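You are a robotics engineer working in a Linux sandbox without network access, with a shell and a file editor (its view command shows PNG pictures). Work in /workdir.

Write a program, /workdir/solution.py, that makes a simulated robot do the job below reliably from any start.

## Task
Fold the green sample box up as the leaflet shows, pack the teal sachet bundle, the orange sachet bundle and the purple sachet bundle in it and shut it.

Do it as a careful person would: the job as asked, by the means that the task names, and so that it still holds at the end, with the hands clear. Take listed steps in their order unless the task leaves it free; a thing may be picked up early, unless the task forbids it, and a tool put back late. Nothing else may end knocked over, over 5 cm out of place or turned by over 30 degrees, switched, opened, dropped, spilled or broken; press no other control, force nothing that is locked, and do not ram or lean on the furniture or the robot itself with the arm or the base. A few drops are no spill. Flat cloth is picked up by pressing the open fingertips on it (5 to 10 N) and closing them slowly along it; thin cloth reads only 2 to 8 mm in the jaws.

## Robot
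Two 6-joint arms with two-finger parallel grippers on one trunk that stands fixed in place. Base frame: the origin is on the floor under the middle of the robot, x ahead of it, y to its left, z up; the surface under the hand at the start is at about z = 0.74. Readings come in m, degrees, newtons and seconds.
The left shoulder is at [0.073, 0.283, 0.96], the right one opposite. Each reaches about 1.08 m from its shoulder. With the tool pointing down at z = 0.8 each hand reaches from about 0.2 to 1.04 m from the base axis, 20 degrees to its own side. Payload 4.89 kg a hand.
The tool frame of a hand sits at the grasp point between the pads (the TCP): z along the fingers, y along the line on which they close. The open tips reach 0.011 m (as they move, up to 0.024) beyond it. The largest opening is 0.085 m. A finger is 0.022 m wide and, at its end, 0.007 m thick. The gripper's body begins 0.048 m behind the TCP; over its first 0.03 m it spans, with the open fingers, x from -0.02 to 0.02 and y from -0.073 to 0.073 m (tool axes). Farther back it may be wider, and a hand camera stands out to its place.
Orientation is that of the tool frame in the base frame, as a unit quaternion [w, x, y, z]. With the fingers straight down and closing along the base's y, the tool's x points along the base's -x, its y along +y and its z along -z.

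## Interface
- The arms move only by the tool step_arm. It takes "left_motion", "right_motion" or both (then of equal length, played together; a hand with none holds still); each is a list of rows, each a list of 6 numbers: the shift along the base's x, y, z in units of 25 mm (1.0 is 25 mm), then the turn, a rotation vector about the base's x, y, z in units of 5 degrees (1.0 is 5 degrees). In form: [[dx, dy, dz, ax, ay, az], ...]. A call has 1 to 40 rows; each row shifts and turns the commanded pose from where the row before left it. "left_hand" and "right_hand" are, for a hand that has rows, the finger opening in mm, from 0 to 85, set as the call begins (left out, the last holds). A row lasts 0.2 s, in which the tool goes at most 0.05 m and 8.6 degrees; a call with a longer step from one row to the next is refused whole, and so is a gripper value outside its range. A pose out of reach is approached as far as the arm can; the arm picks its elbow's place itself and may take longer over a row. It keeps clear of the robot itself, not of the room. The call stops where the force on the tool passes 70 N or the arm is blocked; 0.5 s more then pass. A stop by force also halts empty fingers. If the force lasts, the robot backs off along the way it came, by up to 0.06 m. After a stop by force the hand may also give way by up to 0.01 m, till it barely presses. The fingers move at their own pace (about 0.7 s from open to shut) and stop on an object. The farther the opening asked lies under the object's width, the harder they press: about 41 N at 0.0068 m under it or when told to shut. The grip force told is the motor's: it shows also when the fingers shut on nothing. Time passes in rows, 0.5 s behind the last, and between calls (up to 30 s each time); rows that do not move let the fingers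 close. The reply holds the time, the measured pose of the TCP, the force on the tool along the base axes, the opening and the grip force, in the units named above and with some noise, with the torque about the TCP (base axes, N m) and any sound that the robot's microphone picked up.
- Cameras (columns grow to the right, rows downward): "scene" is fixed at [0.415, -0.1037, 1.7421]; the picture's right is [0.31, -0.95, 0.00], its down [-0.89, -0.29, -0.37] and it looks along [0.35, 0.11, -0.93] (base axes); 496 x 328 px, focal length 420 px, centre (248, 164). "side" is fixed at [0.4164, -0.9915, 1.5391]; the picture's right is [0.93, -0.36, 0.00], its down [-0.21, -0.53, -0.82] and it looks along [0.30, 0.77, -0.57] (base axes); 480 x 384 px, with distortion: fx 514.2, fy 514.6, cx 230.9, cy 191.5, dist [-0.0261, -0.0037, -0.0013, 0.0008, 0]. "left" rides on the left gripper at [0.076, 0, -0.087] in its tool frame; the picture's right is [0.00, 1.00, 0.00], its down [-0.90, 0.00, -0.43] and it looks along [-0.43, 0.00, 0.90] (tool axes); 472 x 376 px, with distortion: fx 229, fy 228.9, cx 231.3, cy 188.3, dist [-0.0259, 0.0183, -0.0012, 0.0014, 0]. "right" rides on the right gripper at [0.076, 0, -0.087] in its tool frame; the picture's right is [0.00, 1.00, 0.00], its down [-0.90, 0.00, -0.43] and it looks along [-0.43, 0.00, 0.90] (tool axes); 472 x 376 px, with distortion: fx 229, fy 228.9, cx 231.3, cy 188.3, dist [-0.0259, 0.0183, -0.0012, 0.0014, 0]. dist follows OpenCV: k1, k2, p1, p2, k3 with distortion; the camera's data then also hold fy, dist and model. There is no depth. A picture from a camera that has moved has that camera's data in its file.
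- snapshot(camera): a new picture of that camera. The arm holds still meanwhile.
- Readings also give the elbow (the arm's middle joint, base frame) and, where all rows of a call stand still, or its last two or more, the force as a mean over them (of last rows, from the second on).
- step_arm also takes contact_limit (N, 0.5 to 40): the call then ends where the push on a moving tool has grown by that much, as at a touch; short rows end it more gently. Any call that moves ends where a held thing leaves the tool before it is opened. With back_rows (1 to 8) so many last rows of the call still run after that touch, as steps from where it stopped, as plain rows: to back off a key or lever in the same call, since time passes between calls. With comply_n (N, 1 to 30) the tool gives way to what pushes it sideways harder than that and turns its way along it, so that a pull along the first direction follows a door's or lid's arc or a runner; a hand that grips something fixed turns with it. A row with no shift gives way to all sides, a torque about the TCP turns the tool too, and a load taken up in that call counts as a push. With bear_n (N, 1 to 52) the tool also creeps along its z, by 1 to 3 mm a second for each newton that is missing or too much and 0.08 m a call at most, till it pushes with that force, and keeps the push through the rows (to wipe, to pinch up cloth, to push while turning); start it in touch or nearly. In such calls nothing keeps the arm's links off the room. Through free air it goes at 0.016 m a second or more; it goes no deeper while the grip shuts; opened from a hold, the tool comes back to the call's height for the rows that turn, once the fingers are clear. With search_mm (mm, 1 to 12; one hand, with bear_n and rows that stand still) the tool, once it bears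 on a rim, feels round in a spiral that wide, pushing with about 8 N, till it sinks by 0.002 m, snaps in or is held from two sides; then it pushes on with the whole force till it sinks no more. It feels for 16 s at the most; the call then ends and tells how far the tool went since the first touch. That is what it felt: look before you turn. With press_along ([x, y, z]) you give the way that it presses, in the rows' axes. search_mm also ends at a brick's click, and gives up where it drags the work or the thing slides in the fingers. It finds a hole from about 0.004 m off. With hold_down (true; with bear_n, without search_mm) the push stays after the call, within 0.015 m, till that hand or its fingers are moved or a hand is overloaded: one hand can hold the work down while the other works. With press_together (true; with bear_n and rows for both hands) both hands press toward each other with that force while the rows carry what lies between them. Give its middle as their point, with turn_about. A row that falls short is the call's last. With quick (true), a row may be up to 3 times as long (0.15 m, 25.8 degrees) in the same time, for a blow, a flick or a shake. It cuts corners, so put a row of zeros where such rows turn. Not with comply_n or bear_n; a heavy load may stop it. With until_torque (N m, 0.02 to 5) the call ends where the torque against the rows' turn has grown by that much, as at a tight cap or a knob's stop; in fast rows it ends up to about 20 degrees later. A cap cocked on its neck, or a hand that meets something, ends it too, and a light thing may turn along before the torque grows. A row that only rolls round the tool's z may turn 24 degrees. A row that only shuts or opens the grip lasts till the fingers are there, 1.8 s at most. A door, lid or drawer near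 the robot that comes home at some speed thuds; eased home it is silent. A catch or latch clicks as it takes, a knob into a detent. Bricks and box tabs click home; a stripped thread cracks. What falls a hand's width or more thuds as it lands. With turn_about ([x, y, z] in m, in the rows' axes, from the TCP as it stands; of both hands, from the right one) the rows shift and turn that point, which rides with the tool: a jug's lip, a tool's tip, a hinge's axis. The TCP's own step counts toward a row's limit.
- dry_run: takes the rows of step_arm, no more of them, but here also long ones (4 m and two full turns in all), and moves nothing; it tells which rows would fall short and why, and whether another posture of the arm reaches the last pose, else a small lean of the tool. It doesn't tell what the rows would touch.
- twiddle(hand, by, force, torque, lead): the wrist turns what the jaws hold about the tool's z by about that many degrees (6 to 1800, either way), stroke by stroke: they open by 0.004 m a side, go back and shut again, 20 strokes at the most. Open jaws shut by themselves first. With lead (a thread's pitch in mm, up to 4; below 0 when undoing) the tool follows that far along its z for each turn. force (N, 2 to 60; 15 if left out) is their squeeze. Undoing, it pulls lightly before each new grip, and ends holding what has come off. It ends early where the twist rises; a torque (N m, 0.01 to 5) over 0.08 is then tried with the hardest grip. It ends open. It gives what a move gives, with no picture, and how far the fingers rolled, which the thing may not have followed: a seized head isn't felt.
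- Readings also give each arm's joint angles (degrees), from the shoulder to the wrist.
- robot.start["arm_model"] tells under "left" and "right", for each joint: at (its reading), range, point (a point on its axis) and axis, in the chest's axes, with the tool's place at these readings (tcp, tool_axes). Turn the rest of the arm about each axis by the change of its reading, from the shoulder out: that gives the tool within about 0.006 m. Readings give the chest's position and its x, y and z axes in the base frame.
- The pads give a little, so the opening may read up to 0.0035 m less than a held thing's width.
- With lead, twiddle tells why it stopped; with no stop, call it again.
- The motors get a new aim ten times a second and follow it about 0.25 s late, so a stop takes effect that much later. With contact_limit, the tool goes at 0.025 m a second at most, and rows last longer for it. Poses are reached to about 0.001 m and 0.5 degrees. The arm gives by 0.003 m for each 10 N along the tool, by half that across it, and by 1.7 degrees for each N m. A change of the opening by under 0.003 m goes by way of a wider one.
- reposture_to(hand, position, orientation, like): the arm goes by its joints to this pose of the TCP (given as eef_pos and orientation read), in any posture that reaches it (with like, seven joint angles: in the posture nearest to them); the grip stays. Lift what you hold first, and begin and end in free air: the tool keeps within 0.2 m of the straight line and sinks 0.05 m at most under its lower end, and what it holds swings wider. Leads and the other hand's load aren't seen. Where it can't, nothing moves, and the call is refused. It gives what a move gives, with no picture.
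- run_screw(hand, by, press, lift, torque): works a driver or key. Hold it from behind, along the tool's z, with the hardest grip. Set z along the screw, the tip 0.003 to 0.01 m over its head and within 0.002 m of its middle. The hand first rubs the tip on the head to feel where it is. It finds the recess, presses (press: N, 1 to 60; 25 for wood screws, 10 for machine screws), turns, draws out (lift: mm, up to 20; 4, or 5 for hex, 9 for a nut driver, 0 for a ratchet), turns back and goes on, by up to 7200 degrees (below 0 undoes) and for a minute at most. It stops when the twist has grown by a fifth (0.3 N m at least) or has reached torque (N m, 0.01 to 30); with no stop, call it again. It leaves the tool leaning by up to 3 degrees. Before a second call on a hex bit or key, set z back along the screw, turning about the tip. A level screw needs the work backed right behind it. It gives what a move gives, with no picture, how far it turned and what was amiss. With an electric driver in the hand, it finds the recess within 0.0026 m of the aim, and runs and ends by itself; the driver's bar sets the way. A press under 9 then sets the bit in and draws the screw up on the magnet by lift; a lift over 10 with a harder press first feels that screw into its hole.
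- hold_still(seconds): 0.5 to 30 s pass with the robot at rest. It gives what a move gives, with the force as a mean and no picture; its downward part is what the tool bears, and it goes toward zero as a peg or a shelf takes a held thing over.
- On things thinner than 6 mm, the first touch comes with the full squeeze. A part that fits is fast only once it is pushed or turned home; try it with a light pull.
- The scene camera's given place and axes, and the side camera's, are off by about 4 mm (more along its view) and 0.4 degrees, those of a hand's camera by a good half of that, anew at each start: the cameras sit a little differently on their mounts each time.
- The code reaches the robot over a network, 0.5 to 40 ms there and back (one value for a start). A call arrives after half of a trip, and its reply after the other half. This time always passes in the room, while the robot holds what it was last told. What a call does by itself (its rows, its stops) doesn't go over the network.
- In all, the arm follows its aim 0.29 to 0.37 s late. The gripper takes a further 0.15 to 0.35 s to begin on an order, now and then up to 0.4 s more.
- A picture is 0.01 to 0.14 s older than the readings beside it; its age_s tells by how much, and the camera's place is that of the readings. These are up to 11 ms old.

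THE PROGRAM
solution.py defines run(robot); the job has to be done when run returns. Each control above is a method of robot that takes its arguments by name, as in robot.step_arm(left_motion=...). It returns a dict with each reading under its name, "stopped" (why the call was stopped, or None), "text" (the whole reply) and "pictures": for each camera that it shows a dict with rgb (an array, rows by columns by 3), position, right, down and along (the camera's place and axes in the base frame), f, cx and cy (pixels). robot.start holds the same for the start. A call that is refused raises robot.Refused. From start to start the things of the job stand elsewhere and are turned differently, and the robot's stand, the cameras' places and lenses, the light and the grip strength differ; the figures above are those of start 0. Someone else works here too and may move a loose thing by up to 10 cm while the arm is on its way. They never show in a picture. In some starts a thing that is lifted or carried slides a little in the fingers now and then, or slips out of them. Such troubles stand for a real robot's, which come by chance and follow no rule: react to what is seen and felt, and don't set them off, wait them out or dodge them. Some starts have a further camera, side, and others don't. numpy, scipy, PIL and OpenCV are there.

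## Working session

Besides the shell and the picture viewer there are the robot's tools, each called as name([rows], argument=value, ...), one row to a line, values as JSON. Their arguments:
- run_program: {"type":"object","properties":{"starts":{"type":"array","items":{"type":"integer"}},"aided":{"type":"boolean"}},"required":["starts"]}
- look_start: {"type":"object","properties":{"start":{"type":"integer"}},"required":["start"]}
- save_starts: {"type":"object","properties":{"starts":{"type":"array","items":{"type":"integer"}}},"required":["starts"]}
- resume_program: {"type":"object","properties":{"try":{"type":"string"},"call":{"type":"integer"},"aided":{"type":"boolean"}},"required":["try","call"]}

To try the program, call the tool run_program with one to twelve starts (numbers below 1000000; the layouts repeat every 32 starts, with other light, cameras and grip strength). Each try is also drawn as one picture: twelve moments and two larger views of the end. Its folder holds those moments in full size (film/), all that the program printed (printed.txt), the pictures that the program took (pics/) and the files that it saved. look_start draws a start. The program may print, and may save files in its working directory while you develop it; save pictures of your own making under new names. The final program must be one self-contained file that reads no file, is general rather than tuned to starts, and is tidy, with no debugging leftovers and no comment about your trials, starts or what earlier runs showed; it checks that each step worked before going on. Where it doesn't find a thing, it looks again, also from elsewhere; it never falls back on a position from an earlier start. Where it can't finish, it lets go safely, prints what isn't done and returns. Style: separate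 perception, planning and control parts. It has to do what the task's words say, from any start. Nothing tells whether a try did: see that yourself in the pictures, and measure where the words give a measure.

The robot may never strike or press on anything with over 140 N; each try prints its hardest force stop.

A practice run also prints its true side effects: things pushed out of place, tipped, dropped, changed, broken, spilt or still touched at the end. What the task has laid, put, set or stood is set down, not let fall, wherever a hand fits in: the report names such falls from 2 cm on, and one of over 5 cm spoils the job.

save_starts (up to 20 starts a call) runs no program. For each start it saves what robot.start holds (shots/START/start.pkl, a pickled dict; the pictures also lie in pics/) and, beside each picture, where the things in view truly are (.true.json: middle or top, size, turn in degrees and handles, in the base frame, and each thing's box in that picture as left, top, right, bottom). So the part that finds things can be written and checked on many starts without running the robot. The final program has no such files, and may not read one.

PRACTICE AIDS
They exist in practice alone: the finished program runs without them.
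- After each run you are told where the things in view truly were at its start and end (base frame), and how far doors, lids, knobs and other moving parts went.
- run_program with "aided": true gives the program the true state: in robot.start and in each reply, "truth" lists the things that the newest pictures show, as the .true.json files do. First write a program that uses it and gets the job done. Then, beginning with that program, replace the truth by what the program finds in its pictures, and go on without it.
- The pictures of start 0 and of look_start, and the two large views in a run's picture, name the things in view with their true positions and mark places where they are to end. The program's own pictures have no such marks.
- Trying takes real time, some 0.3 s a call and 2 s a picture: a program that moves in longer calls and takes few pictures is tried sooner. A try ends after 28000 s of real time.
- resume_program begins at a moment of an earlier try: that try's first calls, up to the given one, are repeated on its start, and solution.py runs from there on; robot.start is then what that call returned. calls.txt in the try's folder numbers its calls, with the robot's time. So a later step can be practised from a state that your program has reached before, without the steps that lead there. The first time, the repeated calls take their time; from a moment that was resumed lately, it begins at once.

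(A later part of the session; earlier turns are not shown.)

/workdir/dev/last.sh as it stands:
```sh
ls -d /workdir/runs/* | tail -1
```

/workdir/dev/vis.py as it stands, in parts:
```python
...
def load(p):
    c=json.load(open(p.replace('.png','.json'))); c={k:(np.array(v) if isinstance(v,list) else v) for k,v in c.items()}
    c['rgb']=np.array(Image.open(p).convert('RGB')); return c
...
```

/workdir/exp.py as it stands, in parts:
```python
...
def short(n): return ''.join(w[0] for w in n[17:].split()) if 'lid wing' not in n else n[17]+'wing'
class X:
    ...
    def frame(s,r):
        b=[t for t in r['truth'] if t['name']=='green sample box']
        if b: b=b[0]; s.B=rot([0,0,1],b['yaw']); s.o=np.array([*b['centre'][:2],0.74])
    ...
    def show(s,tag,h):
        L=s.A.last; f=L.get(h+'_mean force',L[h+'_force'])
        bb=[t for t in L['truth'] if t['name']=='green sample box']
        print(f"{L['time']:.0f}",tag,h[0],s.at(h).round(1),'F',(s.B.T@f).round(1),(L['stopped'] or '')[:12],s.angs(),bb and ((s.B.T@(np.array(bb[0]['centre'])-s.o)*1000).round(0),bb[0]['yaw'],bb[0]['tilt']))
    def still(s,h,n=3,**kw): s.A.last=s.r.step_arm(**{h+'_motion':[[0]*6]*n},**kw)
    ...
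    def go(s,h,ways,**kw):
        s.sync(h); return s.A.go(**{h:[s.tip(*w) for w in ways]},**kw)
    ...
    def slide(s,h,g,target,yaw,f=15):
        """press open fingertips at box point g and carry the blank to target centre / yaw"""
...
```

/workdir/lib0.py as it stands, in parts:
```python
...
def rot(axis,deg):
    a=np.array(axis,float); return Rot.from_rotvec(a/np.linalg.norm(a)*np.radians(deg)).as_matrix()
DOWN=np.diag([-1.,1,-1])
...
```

run_program(starts=[0], aided=true)

```text
start 0: the program ran to its end; ended at 185 s after 85 calls; force stops 0; side effects: none; picture: runs/015_start0/film.png
truly, at the start (base frame, m): green sample box middle [0.701, -0.052, 0.741], turned -75.0 degrees; teal sachet bundle middle [0.761, 0.212, 0.751], turned -124.0 degrees; green sample box inside top [0.704, -0.051, 0.743], turned -75.0 degrees; orange sachet bundle middle [0.944, 0.346, 0.751], turned 16.0 degrees; purple sachet bundle middle [0.915, -0.265, 0.751], turned 174.0 degrees; green sample box right front ear middle [0.659, -0.195, 0.741], turned to -0.0 degrees (shut 90.0, open 0.0); green sample box right inner wall middle [0.752, -0.242, 0.741], turned to 0.0 degrees (shut 90.0, open 0.0); green sample box right wall top middle [0.744, -0.213, 0.741], turned to 0.0 degrees (shut 90.0, open 0.0); green sample box right outer wall middle [0.736, -0.183, 0.741], turned to -0.0 degrees (shut 90.0, open 0.0); green sample box right back ear middle [0.809, -0.154, 0.741], turned to 0.0 degrees (shut 90.0, open 0.0); green sample box front wall middle [0.625, -0.072, 0.741], turned to 0.0 degrees (shut 90.0, open 0.0); green sample box left inner wall middle [0.649, 0.138, 0.741], turned to 0.0 degrees (shut 90.0, open 0.0); green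 sample box left wall top middle [0.657, 0.11, 0.741], turned to -0.0 degrees (shut 90.0, open 0.0); green sample box left back ear middle [0.742, 0.092, 0.741], turned to 0.0 degrees (shut 90.0, open 0.0); green sample box left outer wall middle [0.665, 0.08, 0.741], turned to -0.0 degrees (shut 90.0, open 0.0); green sample box left lid wing middle [0.822, 0.102, 0.741], turned to 0.0 degrees (shut 90.0, open 0.0)
truly, at the end (base frame, m): green sample box middle [0.726, -0.012, 0.742], turned -74.0 degrees; teal sachet bundle middle [0.761, 0.212, 0.751], turned -124.0 degrees; green sample box inside top [0.729, -0.011, 0.743], turned -74.0 degrees; orange sachet bundle middle [0.944, 0.346, 0.751], turned 16.0 degrees; purple sachet bundle middle [0.915, -0.265, 0.751], turned 174.0 degrees; green sample box front wall middle [0.671, -0.027, 0.768], turned to 78.2 degrees (shut 90.0, open 0.0); green sample box right front ear middle [0.705, -0.15, 0.767], turned to -0.8 degrees (shut 90.0, open 0.0); green sample box right outer wall middle [0.762, -0.143, 0.742], turned to -0.0 degrees (shut 90.0, open 0.0); green sample box back wall middle [0.802, 0.01, 0.741], turned to 0.0 degrees (shut 90.0, open 0.0); green sample box right wall top middle [0.771, -0.172, 0.742], turned to 0.0 degrees (shut 90.0, open 0.0); green sample box left inner wall middle [0.672, 0.178, 0.742], turned to -0.0 degrees (shut 90.0, open 0.0); green sample box right back ear middle [0.835, -0.113, 0.742], turned to 0.2 degrees (shut 90.0, open 0.0); green sample box left front ear middle [0.636, 0.095, 0.767], turned to -0.8 degrees (shut 90.0, open 0.0); green sample box left wall top middle [0.68, 0.149, 0.742], turned to -0.0 degrees (shut 90.0, open 0.0); green sample box right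 inner wall middle [0.779, -0.201, 0.742], turned to -0.0 degrees (shut 90.0, open 0.0); green sample box left outer wall middle [0.689, 0.119, 0.742], turned to 0.0 degrees (shut 90.0, open 0.0)
truly, parts that move: green sample box right front ear turns from 90 (shut) to 0 (open) degrees: -0 at the start, -0.8 to -0 on the way, -0.8 at the end; green sample box right inner wall turns from 90 (shut) to 0 (open) degrees: 0 at the start, 0 to 0 on the way, -0 at the end; green sample box right wall top turns from 90 (shut) to 0 (open) degrees: 0 at the start, 0 to 0 on the way, 0 at the end; green sample box right outer wall turns from 90 (shut) to 0 (open) degrees: -0 at the start, -0 to 0.4 on the way, -0 at the end; green sample box right back ear turns from 90 (shut) to 0 (open) degrees: 0 at the start, 0 to 0.3 on the way, 0.2 at the end; green sample box front wall turns from 90 (shut) to 0 (open) degrees: 0 at the start, 0 to 135 on the way, 78.2 at the end; green sample box left inner wall turns from 90 (shut) to 0 (open) degrees: 0 at the start, 0 to 0 on the way, -0 at the end; green sample box left wall top turns from 90 (shut) to 0 (open) degrees: -0 at the start, -0 to -0 on the way, -0 at the end
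push y-96.4 z13.0 F[ 1.5 -5.4 -3.4] a18.9 M0.213
36       back y-97.9 z2.3 F[ 2.5 -7.5 13.7] a8.6 M-0.630
39 push y-95.2 z16.3 F[-1.5 -6.2 -3.1] a22.7 M0.226
41       back y-97.5 z2.6 F[ 2.8 -6.  16.9] a9.9 M-0.771
44 push y-91.4 z22.6 F[ 0.3 -7.3 -1.8] a30.6 M0.226
46       back y-97.1 z2.9 F[ 2.3 -5.7 18.3] a14.3 M-0.827
50 push y-82.5 z31.1 F[-1.2 -6.6 -0.3] a44.5 M0.207
52       back y-98.4 z2.6 F[ 0.1 -7.4 17.3] a21.7 M-0.804
56 push y-69.1 z39.6 F[-0.3 -4.4 -2.3] a61.6 M0.209
58       back y-97.3 z2.5 F[ 3.3 -5.7 19.3] a31.2 M-0.879
63 push y-54.3 z40.4 F[-0.1 -7.6  1.4] a80.5 M0.290
65       back y-97.7 z2.7 F[-0.3 -4.8 16.7] a41.9 M-0.766
75 wait y-97.7 z2.6 F[-0.3 -4.3 17.2] a41.9 M-0.788
75 l l [-20.4  17.4  -0.8] F [-0.4 -0.9 43.1]  fw=41.9 (array([0., 0., 1.]), -80.0, 0)
93 bent r [ 40.1 -47.6  22.5] F [ 0.1 -0.   3.8]  fw=99.7 (array([0., 1., 1.]), -80.0, 0)
   M [ 0.128  -0.1952  0.07  ] 0.003
95    ret r [ 40.9 -56.7  22.1] F [-0.7 -1.2  7.6]  fw=74.8 (array([ 1., -0.,  1.]), -80.0, 0)
99    free r [ 39.2 -70.5  68.2] F [-0.7  0.1 -0.1]  fw=52.7 (array([0., 7., 2.]), -79.0, 0)
110 bent r [ 39.6 -42.9  22.6] F [-0.2  0.   1.9]  fw=109.5 (array([-2.,  1.,  2.]), -79.0, 0)
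   M [ 0.132  -0.1072  0.04  ] 0.0031
112    ret r [ 40.  -53.3  23.6] F [2.2 1.6 6.1]  fw=84.7 (array([-1.,  0.,  1.]), -79.0, 0)
115    free r [ 39.  -58.9  72.1] F [-0.   0.3 -0.4]  fw=59.9 (array([-1.,  8.,  2.]), -78.0, 0)
126 bent r [ 42.  -41.5  21. ] F [-1.1 -0.4  6.7]  fw=119.6 (array([ 1., -1.,  1.]), -78.0, 0)
   M [-0.0104 -0.0489  0.05  ] 0.0029
128    ret r [ 39.4 -48.5  23.8] F [ 1.7 -1.1 12.7]  fw=95.0 (array([-2.,  1.,  1.]), -78.0, 0)
132    free r [ 40.3 -44.3  71.8] F [0.8 0.1 0.8]  fw=66.5 (array([-1., 10.,  2.]), -77.0, 0)
142 bent r [ 41.4 -38.3  18.4] F [-0.1 -0.6  1.6]  fw=129.7 (array([-0., -1.,  2.]), -77.0, 0)
   M [ 0.066  -0.0255  0.02  ] 0.0027
144    ret r [ 39.4 -46.7  22.7] F [-0.3  1.5  4. ]  fw=104.9 (array([-1., -1.,  1.]), -77.0, 0)
148    free r [ 41.5 -30.3  72.4] F [-1.1 -0.2 -0.2]  fw=72.9 (array([-2., 11.,  2.]), -76.0, 0)
159 bent r [ 41.6 -38.1  17.4] F [-0.   1.   4.8]  fw=134.8 (array([ 1., -2.,  1.]), -76.0, 0)
   M [ 0.0533  0.0485 -0.01  ] 0.0028
160    ret r [ 41.6 -39.2  17.4] F [-0.   2.3  5.2]  fw=135.0 (array([ 2., -4.,  1.]), -76.0, 0)
164    free r [ 39.5 -21.2  66.3] F [0.3 0.1 0. ]  fw=78.2 (array([ 2., 20.,  2.]), -74.0, 0)
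184 wait r [ 39.  -21.   66.6] F [ 0.1  0.1 -0. ]  fw=78.2 (array([ 2., 20.,  2.]), -74.0, 0)
```

```bash
cd /workdir; head -22 $(sh dev/last.sh)/printed.txt | cut -c1-200
```

```text
8 slid r [-52.4  -4.9 -10.7] F [1.6 2.3 6.9]   (array([-33., -26.,   1.]), -81.0, 0)
18 hold l [-20.8  18.5  -1.1] F [-2.3 -6.6 31.1]   (array([0., 0., 1.]), -81.0, 0)
23 push y-96.1 z9.5 F[  2.9 -10.2  -2. ] a16.7 M0.170
25       back y-97.4 z2.6 F[  3.4 -11.3  13.4] a9.5 M-0.603
28 push y-96.6 z8.2 F[-1.1 -5.5 -3.3] a15.2 M0.186
30       back y-98.7 z2.1 F[ 2.3 -4.5 11.5] a7.5 M-0.540
34 push y-96.4 z13.0 F[ 1.5 -5.4 -3.4] a18.9 M0.213
36       back y-97.9 z2.3 F[ 2.5 -7.5 13.7] a8.6 M-0.630
39 push y-95.2 z16.3 F[-1.5 -6.2 -3.1] a22.7 M0.226
41       back y-97.5 z2.6 F[ 2.8 -6.  16.9] a9.9 M-0.771
44 push y-91.4 z22.6 F[ 0.3 -7.3 -1.8] a30.6 M0.226
46       back y-97.1 z2.9 F[ 2.3 -5.7 18.3] a14.3 M-0.827
50 push y-82.5 z31.1 F[-1.2 -6.6 -0.3] a44.5 M0.207
52       back y-98.4 z2.6 F[ 0.1 -7.4 17.3] a21.7 M-0.804
56 push y-69.1 z39.6 F[-0.3 -4.4 -2.3] a61.6 M0.209
58       back y-97.3 z2.5 F[ 3.3 -5.7 19.3] a31.2 M-0.879
63 push y-54.3 z40.4 F[-0.1 -7.6  1.4] a80.5 M0.290
65       back y-97.7 z2.7 F[-0.3 -4.8 16.7] a41.9 M-0.766
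75 wait y-97.7 z2.6 F[-0.3 -4.3 17.2] a41.9 M-0.788
75 l l [-20.4  17.4  -0.8] F [-0.4 -0.9 43.1]  fw=41.9 (array([0., 0., 1.]), -80.0, 0)
93 bent r [ 40.1 -47.6  22.5] F [ 0.1 -0.   3.8]  fw=99.7 (array([0., 1., 1.]), -80.0, 0)
   M [ 0.128  -0.1952  0.07  ] 0.003
```

```bash
cd /workdir; cat > solution.py <<'E'
import sys; sys.path.insert(0,"/workdir")
from exp import *
def run(robot):
    x=X(robot); A=x.A
    h='right'; t0=time.time()
    def G(t,r=22,dz=0):
        a=np.radians(t); return (30,-51.5-r*np.cos(a),1.5+r*np.sin(a)+dz,rot([1,0,0],90-t)@DOWN)
    t=133
    for dwell,reps in ((0,1),(5,1),(30,1),(90,1),(0,5)):
        x.frame(A.last); a0=x.a('fw')
        x.go(h,[G(a0,75)],rh=35); x.go(h,[G(a0)],v=0.02); x.go(h,[G(a0)]); x.still(h,6,right_hand=0)
        for k in range(reps):
            x.go(h,[G(a,22,-2) for a in np.linspace(a0,t,8)],w=8); b=x.a('fw')
            for j in range(0,dwell,30): A.last=robot.hold_still(seconds=min(30,dwell))
            x.go(h,[G(a,22,-1) for a in np.linspace(t,85,7)],w=8)
        x.still(h,5,right_hand=35); x.go(h,[G(85,75)]); x.show(f'dwell {dwell} reps {reps} to {b}',h)
    A.last=robot.hold_still(seconds=30); x.show('wait',h)
    x.frame(A.last); a0=x.a('fw')
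    x.go(h,[G(a0,75)],rh=35); x.go(h,[G(a0)],v=0.02); x.go(h,[G(a0)]); x.still(h,6,right_hand=0)
    for tt,dz in ((90,0),(90,20),(90,50),(60,30),(50,60)):
        x.go(h,[G(tt,22,dz)],v=0.02); x.still(h); x.show(f'lift {tt} {dz}',h); print({short(t['name']):t['centre'][2] for t in A.last['truth'] if 'now' in t})
    robot.snapshot(camera='side')
    x.go(h,[G(90,22,0)],v=0.02); x.still(h,5,right_hand=35); x.go(h,[G(85,75)]); x.show('down',h)
    for f in (4,10,20,35):
        o=x.o.copy(); y0=np.degrees(np.arctan2(x.B[1,0],x.B[0,0])); sg=1 if f in(4,20) else -1
        x.go(h,[(0,40,120,rot([0,0,1],90)@DOWN)]); x.slide(h,(0,40),o[:2]+[0,-0.04*sg],y0,f); print(f,x.o-o)
    print(time.time()-t0)
E
```

```text
(no output)
```

resume_program(try="015_start0", call=85, aided=true)

```text
start 0: the program ran to its end; ended at 476 s after 100 calls; force stops 0; side effects: none; picture: runs/016_start0/film.png
truly, at the start (base frame, m): green sample box middle [0.701, -0.052, 0.741], turned -75.0 degrees; teal sachet bundle middle [0.761, 0.212, 0.751], turned -124.0 degrees; green sample box inside top [0.704, -0.051, 0.743], turned -75.0 degrees; orange sachet bundle middle [0.944, 0.346, 0.751], turned 16.0 degrees; purple sachet bundle middle [0.915, -0.265, 0.751], turned 174.0 degrees; green sample box right front ear middle [0.659, -0.195, 0.741], turned to -0.0 degrees (shut 90.0, open 0.0); green sample box right inner wall middle [0.752, -0.242, 0.741], turned to 0.0 degrees (shut 90.0, open 0.0); green sample box right wall top middle [0.744, -0.213, 0.741], turned to 0.0 degrees (shut 90.0, open 0.0); green sample box right outer wall middle [0.736, -0.183, 0.741], turned to -0.0 degrees (shut 90.0, open 0.0); green sample box right back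 ear middle [0.809, -0.154, 0.741], turned to 0.0 degrees (shut 90.0, open 0.0); green sample box front wall middle [0.625, -0.072, 0.741], turned to 0.0 degrees (shut 90.0, open 0.0); green sample box left inner wall middle [0.649, 0.138, 0.741], turned to 0.0 degrees (shut 90.0, open 0.0); green sample box left wall top middle [0.657, 0.11, 0.741], turned to -0.0 degrees (shut 90.0, open 0.0); green sample box left back ear middle [0.742, 0.092, 0.741], turned to 0.0 degrees (shut 90.0, open 0.0); green sample box left outer wall middle [0.665, 0.08, 0.741], turned to -0.0 degrees (shut 90.0, open 0.0); green sample box left lid wing middle [0.822, 0.102, 0.741], turned to 0.0 degrees (shut 90.0, open 0.0)
truly, at the end (base frame, m): green sample box middle [0.798, 0.013, 0.742], turned -66.0 degrees; teal sachet bundle middle [0.798, 0.229, 0.751], turned -130.0 degrees; green sample box inside top [0.801, 0.015, 0.743], turned -66.0 degrees; orange sachet bundle middle [0.944, 0.346, 0.751], turned 16.0 degrees; purple sachet bundle middle [0.915, -0.265, 0.751], turned 174.0 degrees; green sample box back wall middle [0.87, 0.046, 0.742], turned to 0.0 degrees (shut 90.0, open 0.0); green sample box front wall middle [0.745, -0.011, 0.768], turned to 77.6 degrees (shut 90.0, open 0.0); green sample box lid middle [0.94, 0.077, 0.742], turned to -0.0 degrees (shut 90.0, open 0.0); green sample box left back ear middle [0.816, 0.161, 0.742], turned to 0.6 degrees (shut 90.0, open 0.0); green sample box left outer wall middle [0.741, 0.137, 0.742], turned to 0.1 degrees (shut 90.0, open 0.0); green sample box left front ear middle [0.693, 0.105, 0.767], turned to -1.4 degrees (shut 90.0, open 0.0); green sample box right back ear middle [0.921, -0.071, 0.742], turned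 to 0.6 degrees (shut 90.0, open 0.0); green sample box left lid wing middle [0.892, 0.184, 0.742], turned to 0.3 degrees (shut 90.0, open 0.0); green sample box left wall top middle [0.729, 0.165, 0.742], turned to 0.3 degrees (shut 90.0, open 0.0); green sample box left inner wall middle [0.716, 0.192, 0.742], turned to 0.6 degrees (shut 90.0, open 0.0); green sample box right outer wall middle [0.854, -0.111, 0.742], turned to 0.6 degrees (shut 90.0, open 0.0)
truly, parts that move: green sample box right front ear turns from 90 (shut) to 0 (open) degrees: -0 at the start, -0.7 to -0 on the way, -0.5 at the end; green sample box right inner wall turns from 90 (shut) to 0 (open) degrees: 0 at the start, 0 to 0 on the way, -0 at the end; green sample box right wall top turns from 90 (shut) to 0 (open) degrees: 0 at the start, 0 to 0 on the way, -0 at the end; green sample box right outer wall turns from 90 (shut) to 0 (open) degrees: -0 at the start, -0 to 0.6 on the way, 0.6 at the end; green sample box right back ear turns from 90 (shut) to 0 (open) degrees: 0 at the start, 0 to 0.6 on the way, 0.6 at the end; green sample box front wall turns from 90 (shut) to 0 (open) degrees: 0 at the start, 0 to 134.8 on the way, 77.6 at the end; green sample box left inner wall turns from 90 (shut) to 0 (open) degrees: 0 at the start, -0.1 to 0.8 on the way, 0.6 at the end; green sample box left wall top turns from 90 (shut) to 0 (open) degrees: -0 at the start, -0.1 to 0.4 on the way, 0.3 at the end
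[ 31.9 -59.1  72.1] F [-0.7  0.2 -0.5]  fw=78.1 (array([-2., 19.,  2.]), -72.0, 0)
214 dwell 5 reps 1 to 124.2 r [ 30.5 -58.8  73.5] F [-0.1  0.4 -1.1]  fw=78.1 (array([ 2., 18.,  2.]), -69.0, 0)
258 dwell 30 reps 1 to 120.8 r [ 28.7 -58.1  72. ] F [1.3 0.5 0. ]  fw=78.1 (array([-0., 16.,  2.]), -67.0, 0)
361 dwell 90 reps 1 to 116.5 r [ 31.2 -59.2  71.8] F [-0.8 -0.2  0.5]  fw=78.1 (array([-0.,  8.,  2.]), -66.0, 0)
389 dwell 0 reps 5 to 115.6 r [ 28.7 -59.8  71.5] F [-0.1  0.4 -0.7]  fw=78.1 (array([3., 6., 2.]), -66.0, 0)
419 wait r [ 28.5 -59.8  71.8] F [ 0.1  0.  -0. ]  fw=78.1 (array([3., 6., 2.]), -66.0, 0)
427 lift 90 0 r [ 29.3 -51.1  24.2] F [ 0.1 -0.4  2.5]  fw=89.9 (array([0., 0., 2.]), -66.0, 0)
{'fw': 0.769, 'rfe': 0.768, 'row': 0.742, 'bw': 0.742, 'rwt': 0.742, 'lfe': 0.768, 'liw': 0.742, 'rbe': 0.742, 'lwt': 0.742, 'low': 0.742, 'riw': 0.742}
429 lift 90 20 r [ 31.1 -52.6  43.2] F [-0.1 -0.3 -0.1]  fw=85.8 (array([ 1., -2., 16.]), -66.0, 4)
{'fw': 0.788, 'rfe': 0.788, 'row': 0.758, 'bw': 0.751, 'liw': 0.754, 'rwt': 0.758, 'lfe': 0.785, 'lwt': 0.755, 'rbe': 0.753, 'low': 0.755, 'riw': 0.759}
431 lift 90 50 r [ 30.1 -49.9  72.5] F [-0.1 -0.2 -0.3]  fw=80.1 (array([ 1.,  1., 41.]), -66.0, 10)
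{'fw': 0.817, 'rfe': 0.817, 'liw': 0.779, 'row': 0.782, 'bw': 0.768, 'lwt': 0.779, 'rwt': 0.782, 'lfe': 0.814, 'low': 0.779, 'rbe': 0.769, 'riw': 0.783}
434 lift 60 30 r [ 30.3 -63.8  50.4] F [-0.  -0.3 -0.4]  fw=54.3 (array([ 2., -1., 25.]), -66.0, 6)
{'fw': 0.794, 'rfe': 0.793, 'row': 0.765, 'liw': 0.766, 'lfe': 0.792, 'lwt': 0.766, 'rwt': 0.765, 'bw': 0.757, 'low': 0.765, 'rbe': 0.758, 'riw': 0.766}
436 lift 50 60 r [ 30.  -66.6  78.1] F [-0.1 -0.1 -0.8]  fw=48.8 (array([ 1., -0., 59.]), -66.0, 1)
{'fw': 0.821, 'rfe': 0.821, 'liw': 0.8, 'lwt': 0.799, 'row': 0.8, 'lfe': 0.82, 'low': 0.799, 'rwt': 0.8, 'bw': 0.797, 'lbe': 0.797, 'riw': 0.8}
441 down r [ 31.  -57.8  77.7] F [-0.1 -0.2 -0.2]  fw=78.1 lfe=-1.5 (array([0., 1., 2.]), -66.0, 0)
451 slid r [ 36.9  24.6 -10.3] F [-0.9  1.3  4.2]  fw=77.9 (array([16., -7.,  1.]), -65.0, 0)
4 [ 0.    -0.017  0.   ]
459 slid r [-38.1  58.8 -10.2] F [0.6 0.2 2.8]  fw=77.8 lfe=-1.4 (array([-15.,   9.,   1.]), -66.0, 0)
10 [0.002 0.017 0.   ]
467 slid r [ 32.7  25.4 -11.3] F [-3.2  2.   8.6]  fw=77.7 lfe=-1.4 (array([ 22., -10.,   1.]), -65.0, 0)
20 [ 0.    -0.024  0.   ]
475 slid r [-34.2  58.5 -11.2] F [ 4.3 -3.6 15.8]  fw=77.6 lfe=-1.4 (array([-20.,  14.,   1.]), -66.0, 0)
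35 [0.004 0.025 0.   ]
500.25404381752014
```

```bash
cd /workdir; python3 - <<'E'
import json,glob,numpy as np,collections
D=collections.defaultdict(list)
for i in range(32):
    T={}
    for f in glob.glob(f'shots/{i}/pics/*.true.json'):
        for t in json.load(open(f))['things']: T[t['name']]=t
    b=T['green sample box']; o=np.array(b['centre'])
    a=np.radians(b['yaw']); B=np.array([[np.cos(a),-np.sin(a),0],[np.sin(a),np.cos(a),0],[0,0,1]])
    for n,t in T.items():
        for k in('pivot','centre','top'):
            if k in t and 'box' in n: D[n[17:],k].append(B.T@(np.array(t[k])-o*[1,1,0]-[0,0,.74])*1000)
        if 'handles' in t: D[n[17:],'h'].append(B.T@(np.array(t['handles'][0])-o*[1,1,0]-[0,0,.74])*1000)
        if 'shut_open' in t: D[n[17:],'so'].append(t['shut_open']+[0])
for k in sorted(D):
    if k[1]!='so' or D[k][0][0]!=90: print(k,len(D[k]),np.mean(D[k],0).round(1))
E
python3 -c "import mujoco;print(mujoco.__version__)"
```

```text
('', 'centre') 32 [0. 0. 1.]
('back wall', 'centre') 15 [-0.1 79.2  1. ]
('back wall', 'pivot') 15 [-0.1 51.4  1. ]
('front wall', 'centre') 23 [ -0.2 -78.7   1. ]
('front wall', 'pivot') 23 [ -0.1 -51.5   1. ]
('inside', 'top') 32 [-0.2  3.9  3. ]
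('left back ear', 'centre') 22 [-127.4   77.6    1. ]
('left back ear', 'h') 22 [-144.5   73.9    1. ]
('left back ear', 'pivot') 22 [-105.1   79.8    1. ]
('left front ear', 'centre') 23 [-127.4  -77.7    1. ]
('left front ear', 'h') 23 [-144.4  -73.9    1. ]
('left front ear', 'pivot') 23 [-105.  -80.    1.]
('left inner wall', 'centre') 25 [-197.    -0.2    1. ]
('left inner wall', 'h') 25 [-2.164e+02 -2.000e-01  1.000e+00]
('left inner wall', 'pivot') 25 [-170.1   -0.2    1. ]
('left lid wing', 'centre') 19 [-117.   157.2    1. ]
('left lid wing', 'h') 19 [-135.1  167.6    1. ]
('left lid wing', 'pivot') 19 [-97.1 154.9   1. ]
('left outer wall', 'centre') 21 [-136.3   -0.2    1. ]
('left outer wall', 'pivot') 21 [-1.085e+02 -1.000e-01  1.000e+00]
('left wall top', 'centre') 24 [-167.    -0.2    1. ]
('left wall top', 'pivot') 24 [-1.636e+02 -1.000e-01  1.000e+00]
('lid', 'centre') 13 [  0.2 156.5   1. ]
('lid', 'pivot') 13 [  0.2 106.5   1. ]
('right back ear', 'centre') 24 [127.1  77.7   1. ]
('right back ear', 'h') 24 [144.3  73.9   1. ]
('right back ear', 'pivot') 24 [104.8  79.8   1. ]
('right front ear', 'centre') 26 [127.2 -77.5   1. ]
('right front ear', 'h') 26 [144.3 -73.8   1. ]
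('right front ear', 'pivot') 26 [104.8 -79.6   1. ]
('right inner wall', 'centre') 25 [ 1.967e+02 -1.000e-01  1.000e+00]
('right inner wall', 'h') 25 [2.159e+02 1.000e-01 1.000e+00]
('right inner wall', 'pivot') 25 [170.  -0.   1.]
('right lid wing', 'centre') 18 [116.9 157.1   1.1]
('right lid wing', 'h') 18 [134.9 167.5   1.1]
('right lid wing', 'pivot') 18 [ 96.9 155.    1.1]
('right outer wall', 'centre') 27 [ 1.359e+02 -1.000e-01  1.000e+00]
('right outer wall', 'pivot') 27 [1.082e+02 1.000e-01 1.000e+00]
('right wall top', 'centre') 26 [166.8   0.2   1. ]
('right wall top', 'pivot') 26 [1.631e+02 1.000e-01 1.000e+00]
('tuck flap', 'centre') 12 [  0.3 230.3   1. ]
('tuck flap', 'h') 12 [  0.5 246.3   1. ]
('tuck flap', 'pivot') 12 [  0.3 206.1   1. ]
3.10.0
```

```bash
cd /workdir; ls; ls dev runs; cat lib0.py; cat exp.py; cat solution.py; cat dev/vis.py; nproc; free -m
```

```text
__pycache__
dev
exp.py
lib0.py
pics
runs
shots
solution.py
start0
dev:
a.png
b.png
last.sh
s0_left.png
s0_right.png
s0_scene.png
s0_side.png
sheet.py
vis.py

runs:
003_start0
004_start0
005_start0
006_start0
007_start0
008_start0
009_start0
010_start0
011_start0
012_start0
013_start0
014_start0
015_start0
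016_start0
import numpy as np, pickle, time
from scipy.spatial.transform import Rotation as Rot
def quat2R(q): return Rot.from_quat([q[1],q[2],q[3],q[0]]).as_matrix()
def R2quat(R):
    q=Rot.from_matrix(R).as_quat(); return [q[3],q[0],q[1],q[2]]
def rot(axis,deg):
    a=np.array(axis,float); return Rot.from_rotvec(a/np.linalg.norm(a)*np.radians(deg)).as_matrix()
DOWN=np.diag([-1.,1,-1])
def frame(z,y):
    z=np.array(z,float); z/=np.linalg.norm(z); y=np.array(y,float); y=y-z*(y@z); y/=np.linalg.norm(y)
    return np.c_[np.cross(y,z),y,z]
class Arms:
    def __init__(s,robot):
        s.r=robot; s.last=robot.start; s.cmd={}
        s.sync()
    def pose(s,h): return np.array(s.last[h+'_eef_pos']),quat2R(s.last[h+'_orientation'])
    def sync(s):
        for h in('left','right'): s.cmd[h]=s.pose(h)
    def rows(s,h,ways,n):
        p,R=s.cmd[h]; out=[]
        for (p1,R1),k in zip(ways,n):
            d=(np.array(p1)-p)/k/0.025; w=np.degrees(Rot.from_matrix(R1@R.T).as_rotvec())/k/5
            out+=[list(d)+list(w)]*k; p,R=np.array(p1),R1
        return out
    def go(s,left=None,right=None,v=0.04,w=8,lh=None,rh=None,**kw):
        W={h:(x if isinstance(x,list) else [x]) for h,x in(('left',left),('right',right)) if x is not None}
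        m=len(next(iter(W.values()))); n=[1]*m
        for h,ws in W.items():
            p,R=s.cmd[h]
            for i,(p1,R1) in enumerate(ws):
                n[i]=max(n[i],int(np.ceil(np.linalg.norm(np.array(p1)-p)/v)),int(np.ceil(np.degrees(Rot.from_matrix(R1@R.T).magnitude())/w))); p,R=np.array(p1),R1
        rows={h:s.rows(h,ws,n) for h,ws in W.items()}
        N=sum(n)
        for i in range(0,N,40):
            a={h+'_motion':[[float(x) for x in q] for q in r[i:i+40]] for h,r in rows.items()}
            if lh is not None: a['left_hand']=lh
            if rh is not None: a['right_hand']=rh
            s.last=s.r.step_arm(**a,**kw)
            if s.last['stopped']:
                s.sync(); return s.last
        for h,ws in W.items(): s.cmd[h]=(np.array(ws[-1][0],float),ws[-1][1])
        return s.last
from lib0 import *
np.set_printoptions(precision=4,suppress=True,linewidth=150)
def short(n): return ''.join(w[0] for w in n[17:].split()) if 'lid wing' not in n else n[17]+'wing'
class X:
    def __init__(s,robot):
        s.r=robot; s.A=Arms(robot); s.ang={}; s.frame(robot.start)
    def frame(s,r):
        b=[t for t in r['truth'] if t['name']=='green sample box']
        if b: b=b[0]; s.B=rot([0,0,1],b['yaw']); s.o=np.array([*b['centre'][:2],0.74])
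    def P(s,x,y,z): return s.o+s.B@np.array([x,y,z])/1000
    def tip(s,x,y,z,R): R=s.B@R; return (s.P(x,y,z)-R[:,2]*0.024,R)
    def at(s,h):
        p,R=s.A.pose(h); return s.B.T@(p+R[:,2]*0.024-s.o)*1000
    def angs(s,r=None):
        r=r or s.A.last
        return ' '.join(f"{short(t['name'])}={t['now']:.1f}" for t in r['truth'] if 'now' in t and abs(t['now'])>1)
    def show(s,tag,h):
        L=s.A.last; f=L.get(h+'_mean force',L[h+'_force'])
        bb=[t for t in L['truth'] if t['name']=='green sample box']
        print(f"{L['time']:.0f}",tag,h[0],s.at(h).round(1),'F',(s.B.T@f).round(1),(L['stopped'] or '')[:12],s.angs(),bb and ((s.B.T@(np.array(bb[0]['centre'])-s.o)*1000).round(0),bb[0]['yaw'],bb[0]['tilt']))
    def still(s,h,n=3,**kw): s.A.last=s.r.step_arm(**{h+'_motion':[[0]*6]*n},**kw)
    def sync(s,h): s.A.cmd[h]=s.A.pose(h)
    def go(s,h,ways,**kw):
        s.sync(h); return s.A.go(**{h:[s.tip(*w) for w in ways]},**kw)
    def hold(s,h,x,y,R,f=20):
        s.go(h,[(x,y,14,R)]); s.go(h,[(x,y,-3,R)],v=0.002,contact_limit=3)
        s.still(h,3,bear_n=f,hold_down=True,press_along=[0,0,-1]); s.show('hold',h)
    def fine(s,h,w):
        s.go(h,[w]); s.go(h,[w])
    def hold2(s,h,x,y,R,f=20,op=85):
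        dz={85:13.1,60:5,40:1.6,20:0}[op]; t=np.array([x,y,0])+R[:,2]*dz
        s.go(h,[(t[0],t[1],t[2]+14,R)]); s.go(h,[(t[0],t[1],t[2]-3,R)],v=0.002,contact_limit=3)
        s.still(h,5,bear_n=f,hold_down=True,press_along=[0,0,-1]); s.show('hold',h)
    def rel(s,h,steps,**kw):
        s.A.last=s.r.step_arm(**{h+'_motion':[list(s.B@np.array(d)/25)+[0,0,0] for d in steps]},**kw)
    def a(s,name):
        for t in s.A.last['truth']:
            if 'now' in t and short(t['name'])==name: return t['now']
    def log(s,*a):
        with open('log.txt','a') as f: print(*a,file=f)
    def slide(s,h,g,target,yaw,f=15):
        """press open fingertips at box point g and carry the blank to target centre / yaw"""
        R=DOWN if abs(((np.degrees(np.arctan2(s.B[1,0],s.B[0,0]))+180)%360)-180)<45 else rot([0,0,1],90)@DOWN
        s.go(h,[(g[0],g[1],30,R)],**{h[0]+'h':85}); s.go(h,[(g[0],g[1],-2,R)]); s.go(h,[(g[0],g[1],-15,R)],v=0.002,contact_limit=3)
        s.sync(h); p,Rr=s.A.cmd[h]; p=p-[0,0,0.0003*f]; s.A.go(**{h:(p,Rr)})
        B1=rot([0,0,1],yaw); D=B1@s.B.T; t=np.array([*target,0.74])
        s.A.go(**{h:(t+D@(p-s.o),D@Rr)},v=0.015,w=5); s.show('slid',h)
        p,Rr=s.A.cmd[h]; s.A.go(**{h:(p+[0,0,0.05],Rr)}); s.frame(s.A.last)
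import sys; sys.path.insert(0,"/workdir")
from exp import *
def run(robot):
    x=X(robot); A=x.A
    h='right'; t0=time.time()
    def G(t,r=22,dz=0):
        a=np.radians(t); return (30,-51.5-r*np.cos(a),1.5+r*np.sin(a)+dz,rot([1,0,0],90-t)@DOWN)
    t=133
    for dwell,reps in ((0,1),(5,1),(30,1),(90,1),(0,5)):
        x.frame(A.last); a0=x.a('fw')
        x.go(h,[G(a0,75)],rh=35); x.go(h,[G(a0)],v=0.02); x.go(h,[G(a0)]); x.still(h,6,right_hand=0)
        for k in range(reps):
            x.go(h,[G(a,22,-2) for a in np.linspace(a0,t,8)],w=8); b=x.a('fw')
            for j in range(0,dwell,30): A.last=robot.hold_still(seconds=min(30,dwell))
            x.go(h,[G(a,22,-1) for a in np.linspace(t,85,7)],w=8)
        x.still(h,5,right_hand=35); x.go(h,[G(85,75)]); x.show(f'dwell {dwell} reps {reps} to {b}',h)
    A.last=robot.hold_still(seconds=30); x.show('wait',h)
    x.frame(A.last); a0=x.a('fw')
    x.go(h,[G(a0,75)],rh=35); x.go(h,[G(a0)],v=0.02); x.go(h,[G(a0)]); x.still(h,6,right_hand=0)
    for tt,dz in ((90,0),(90,20),(90,50),(60,30),(50,60)):
        x.go(h,[G(tt,22,dz)],v=0.02); x.still(h); x.show(f'lift {tt} {dz}',h); print({short(t['name']):t['centre'][2] for t in A.last['truth'] if 'now' in t})
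    robot.snapshot(camera='side')
    x.go(h,[G(90,22,0)],v=0.02); x.still(h,5,right_hand=35); x.go(h,[G(85,75)]); x.show('down',h)
    for f in (4,10,20,35):
        o=x.o.copy(); y0=np.degrees(np.arctan2(x.B[1,0],x.B[0,0])); sg=1 if f in(4,20) else -1
        x.go(h,[(0,40,120,rot([0,0,1],90)@DOWN)]); x.slide(h,(0,40),o[:2]+[0,-0.04*sg],y0,f); print(f,x.o-o)
    print(time.time()-t0)
import numpy as np, json, cv2
from PIL import Image
def load(p):
    c=json.load(open(p.replace('.png','.json'))); c={k:(np.array(v) if isinstance(v,list) else v) for k,v in c.items()}
    c['rgb']=np.array(Image.open(p).convert('RGB')); return c
def project(c,P):
    d=np.asarray(P)-c['position']; z=d@c['along']; x=d@c['right']/z; y=d@c['down']/z
    if 'dist' in c:
        k1,k2,p1,p2,k3=c['dist']; r2=x*x+y*y; g=1+k1*r2+k2*r2*r2+k3*r2**3
        x,y=x*g+2*p1*x*y+p2*(r2+2*x*x),y*g+p1*(r2+2*y*y)+2*p2*x*y
    return np.stack([c['cx']+c['f']*x,c['cy']+c.get('fy',c['f'])*y],-1)
def rect(c,o,ex,ey,xr,yr,res):
    xs=np.arange(xr[0],xr[1],res); ys=np.arange(yr[1],yr[0],-res)
    X,Y=np.meshgrid(xs,ys); P=np.array(o)+X[...,None]*np.array(ex)+Y[...,None]*np.array(ey)
    uv=project(c,P).astype(np.float32)
    return cv2.remap(c['rgb'],uv[...,0],uv[...,1],cv2.INTER_CUBIC)
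2
               total        used        free      shared  buff/cache   available
Mem:            3987         257        3796          13         113        3729
Swap:              0           0           0
```

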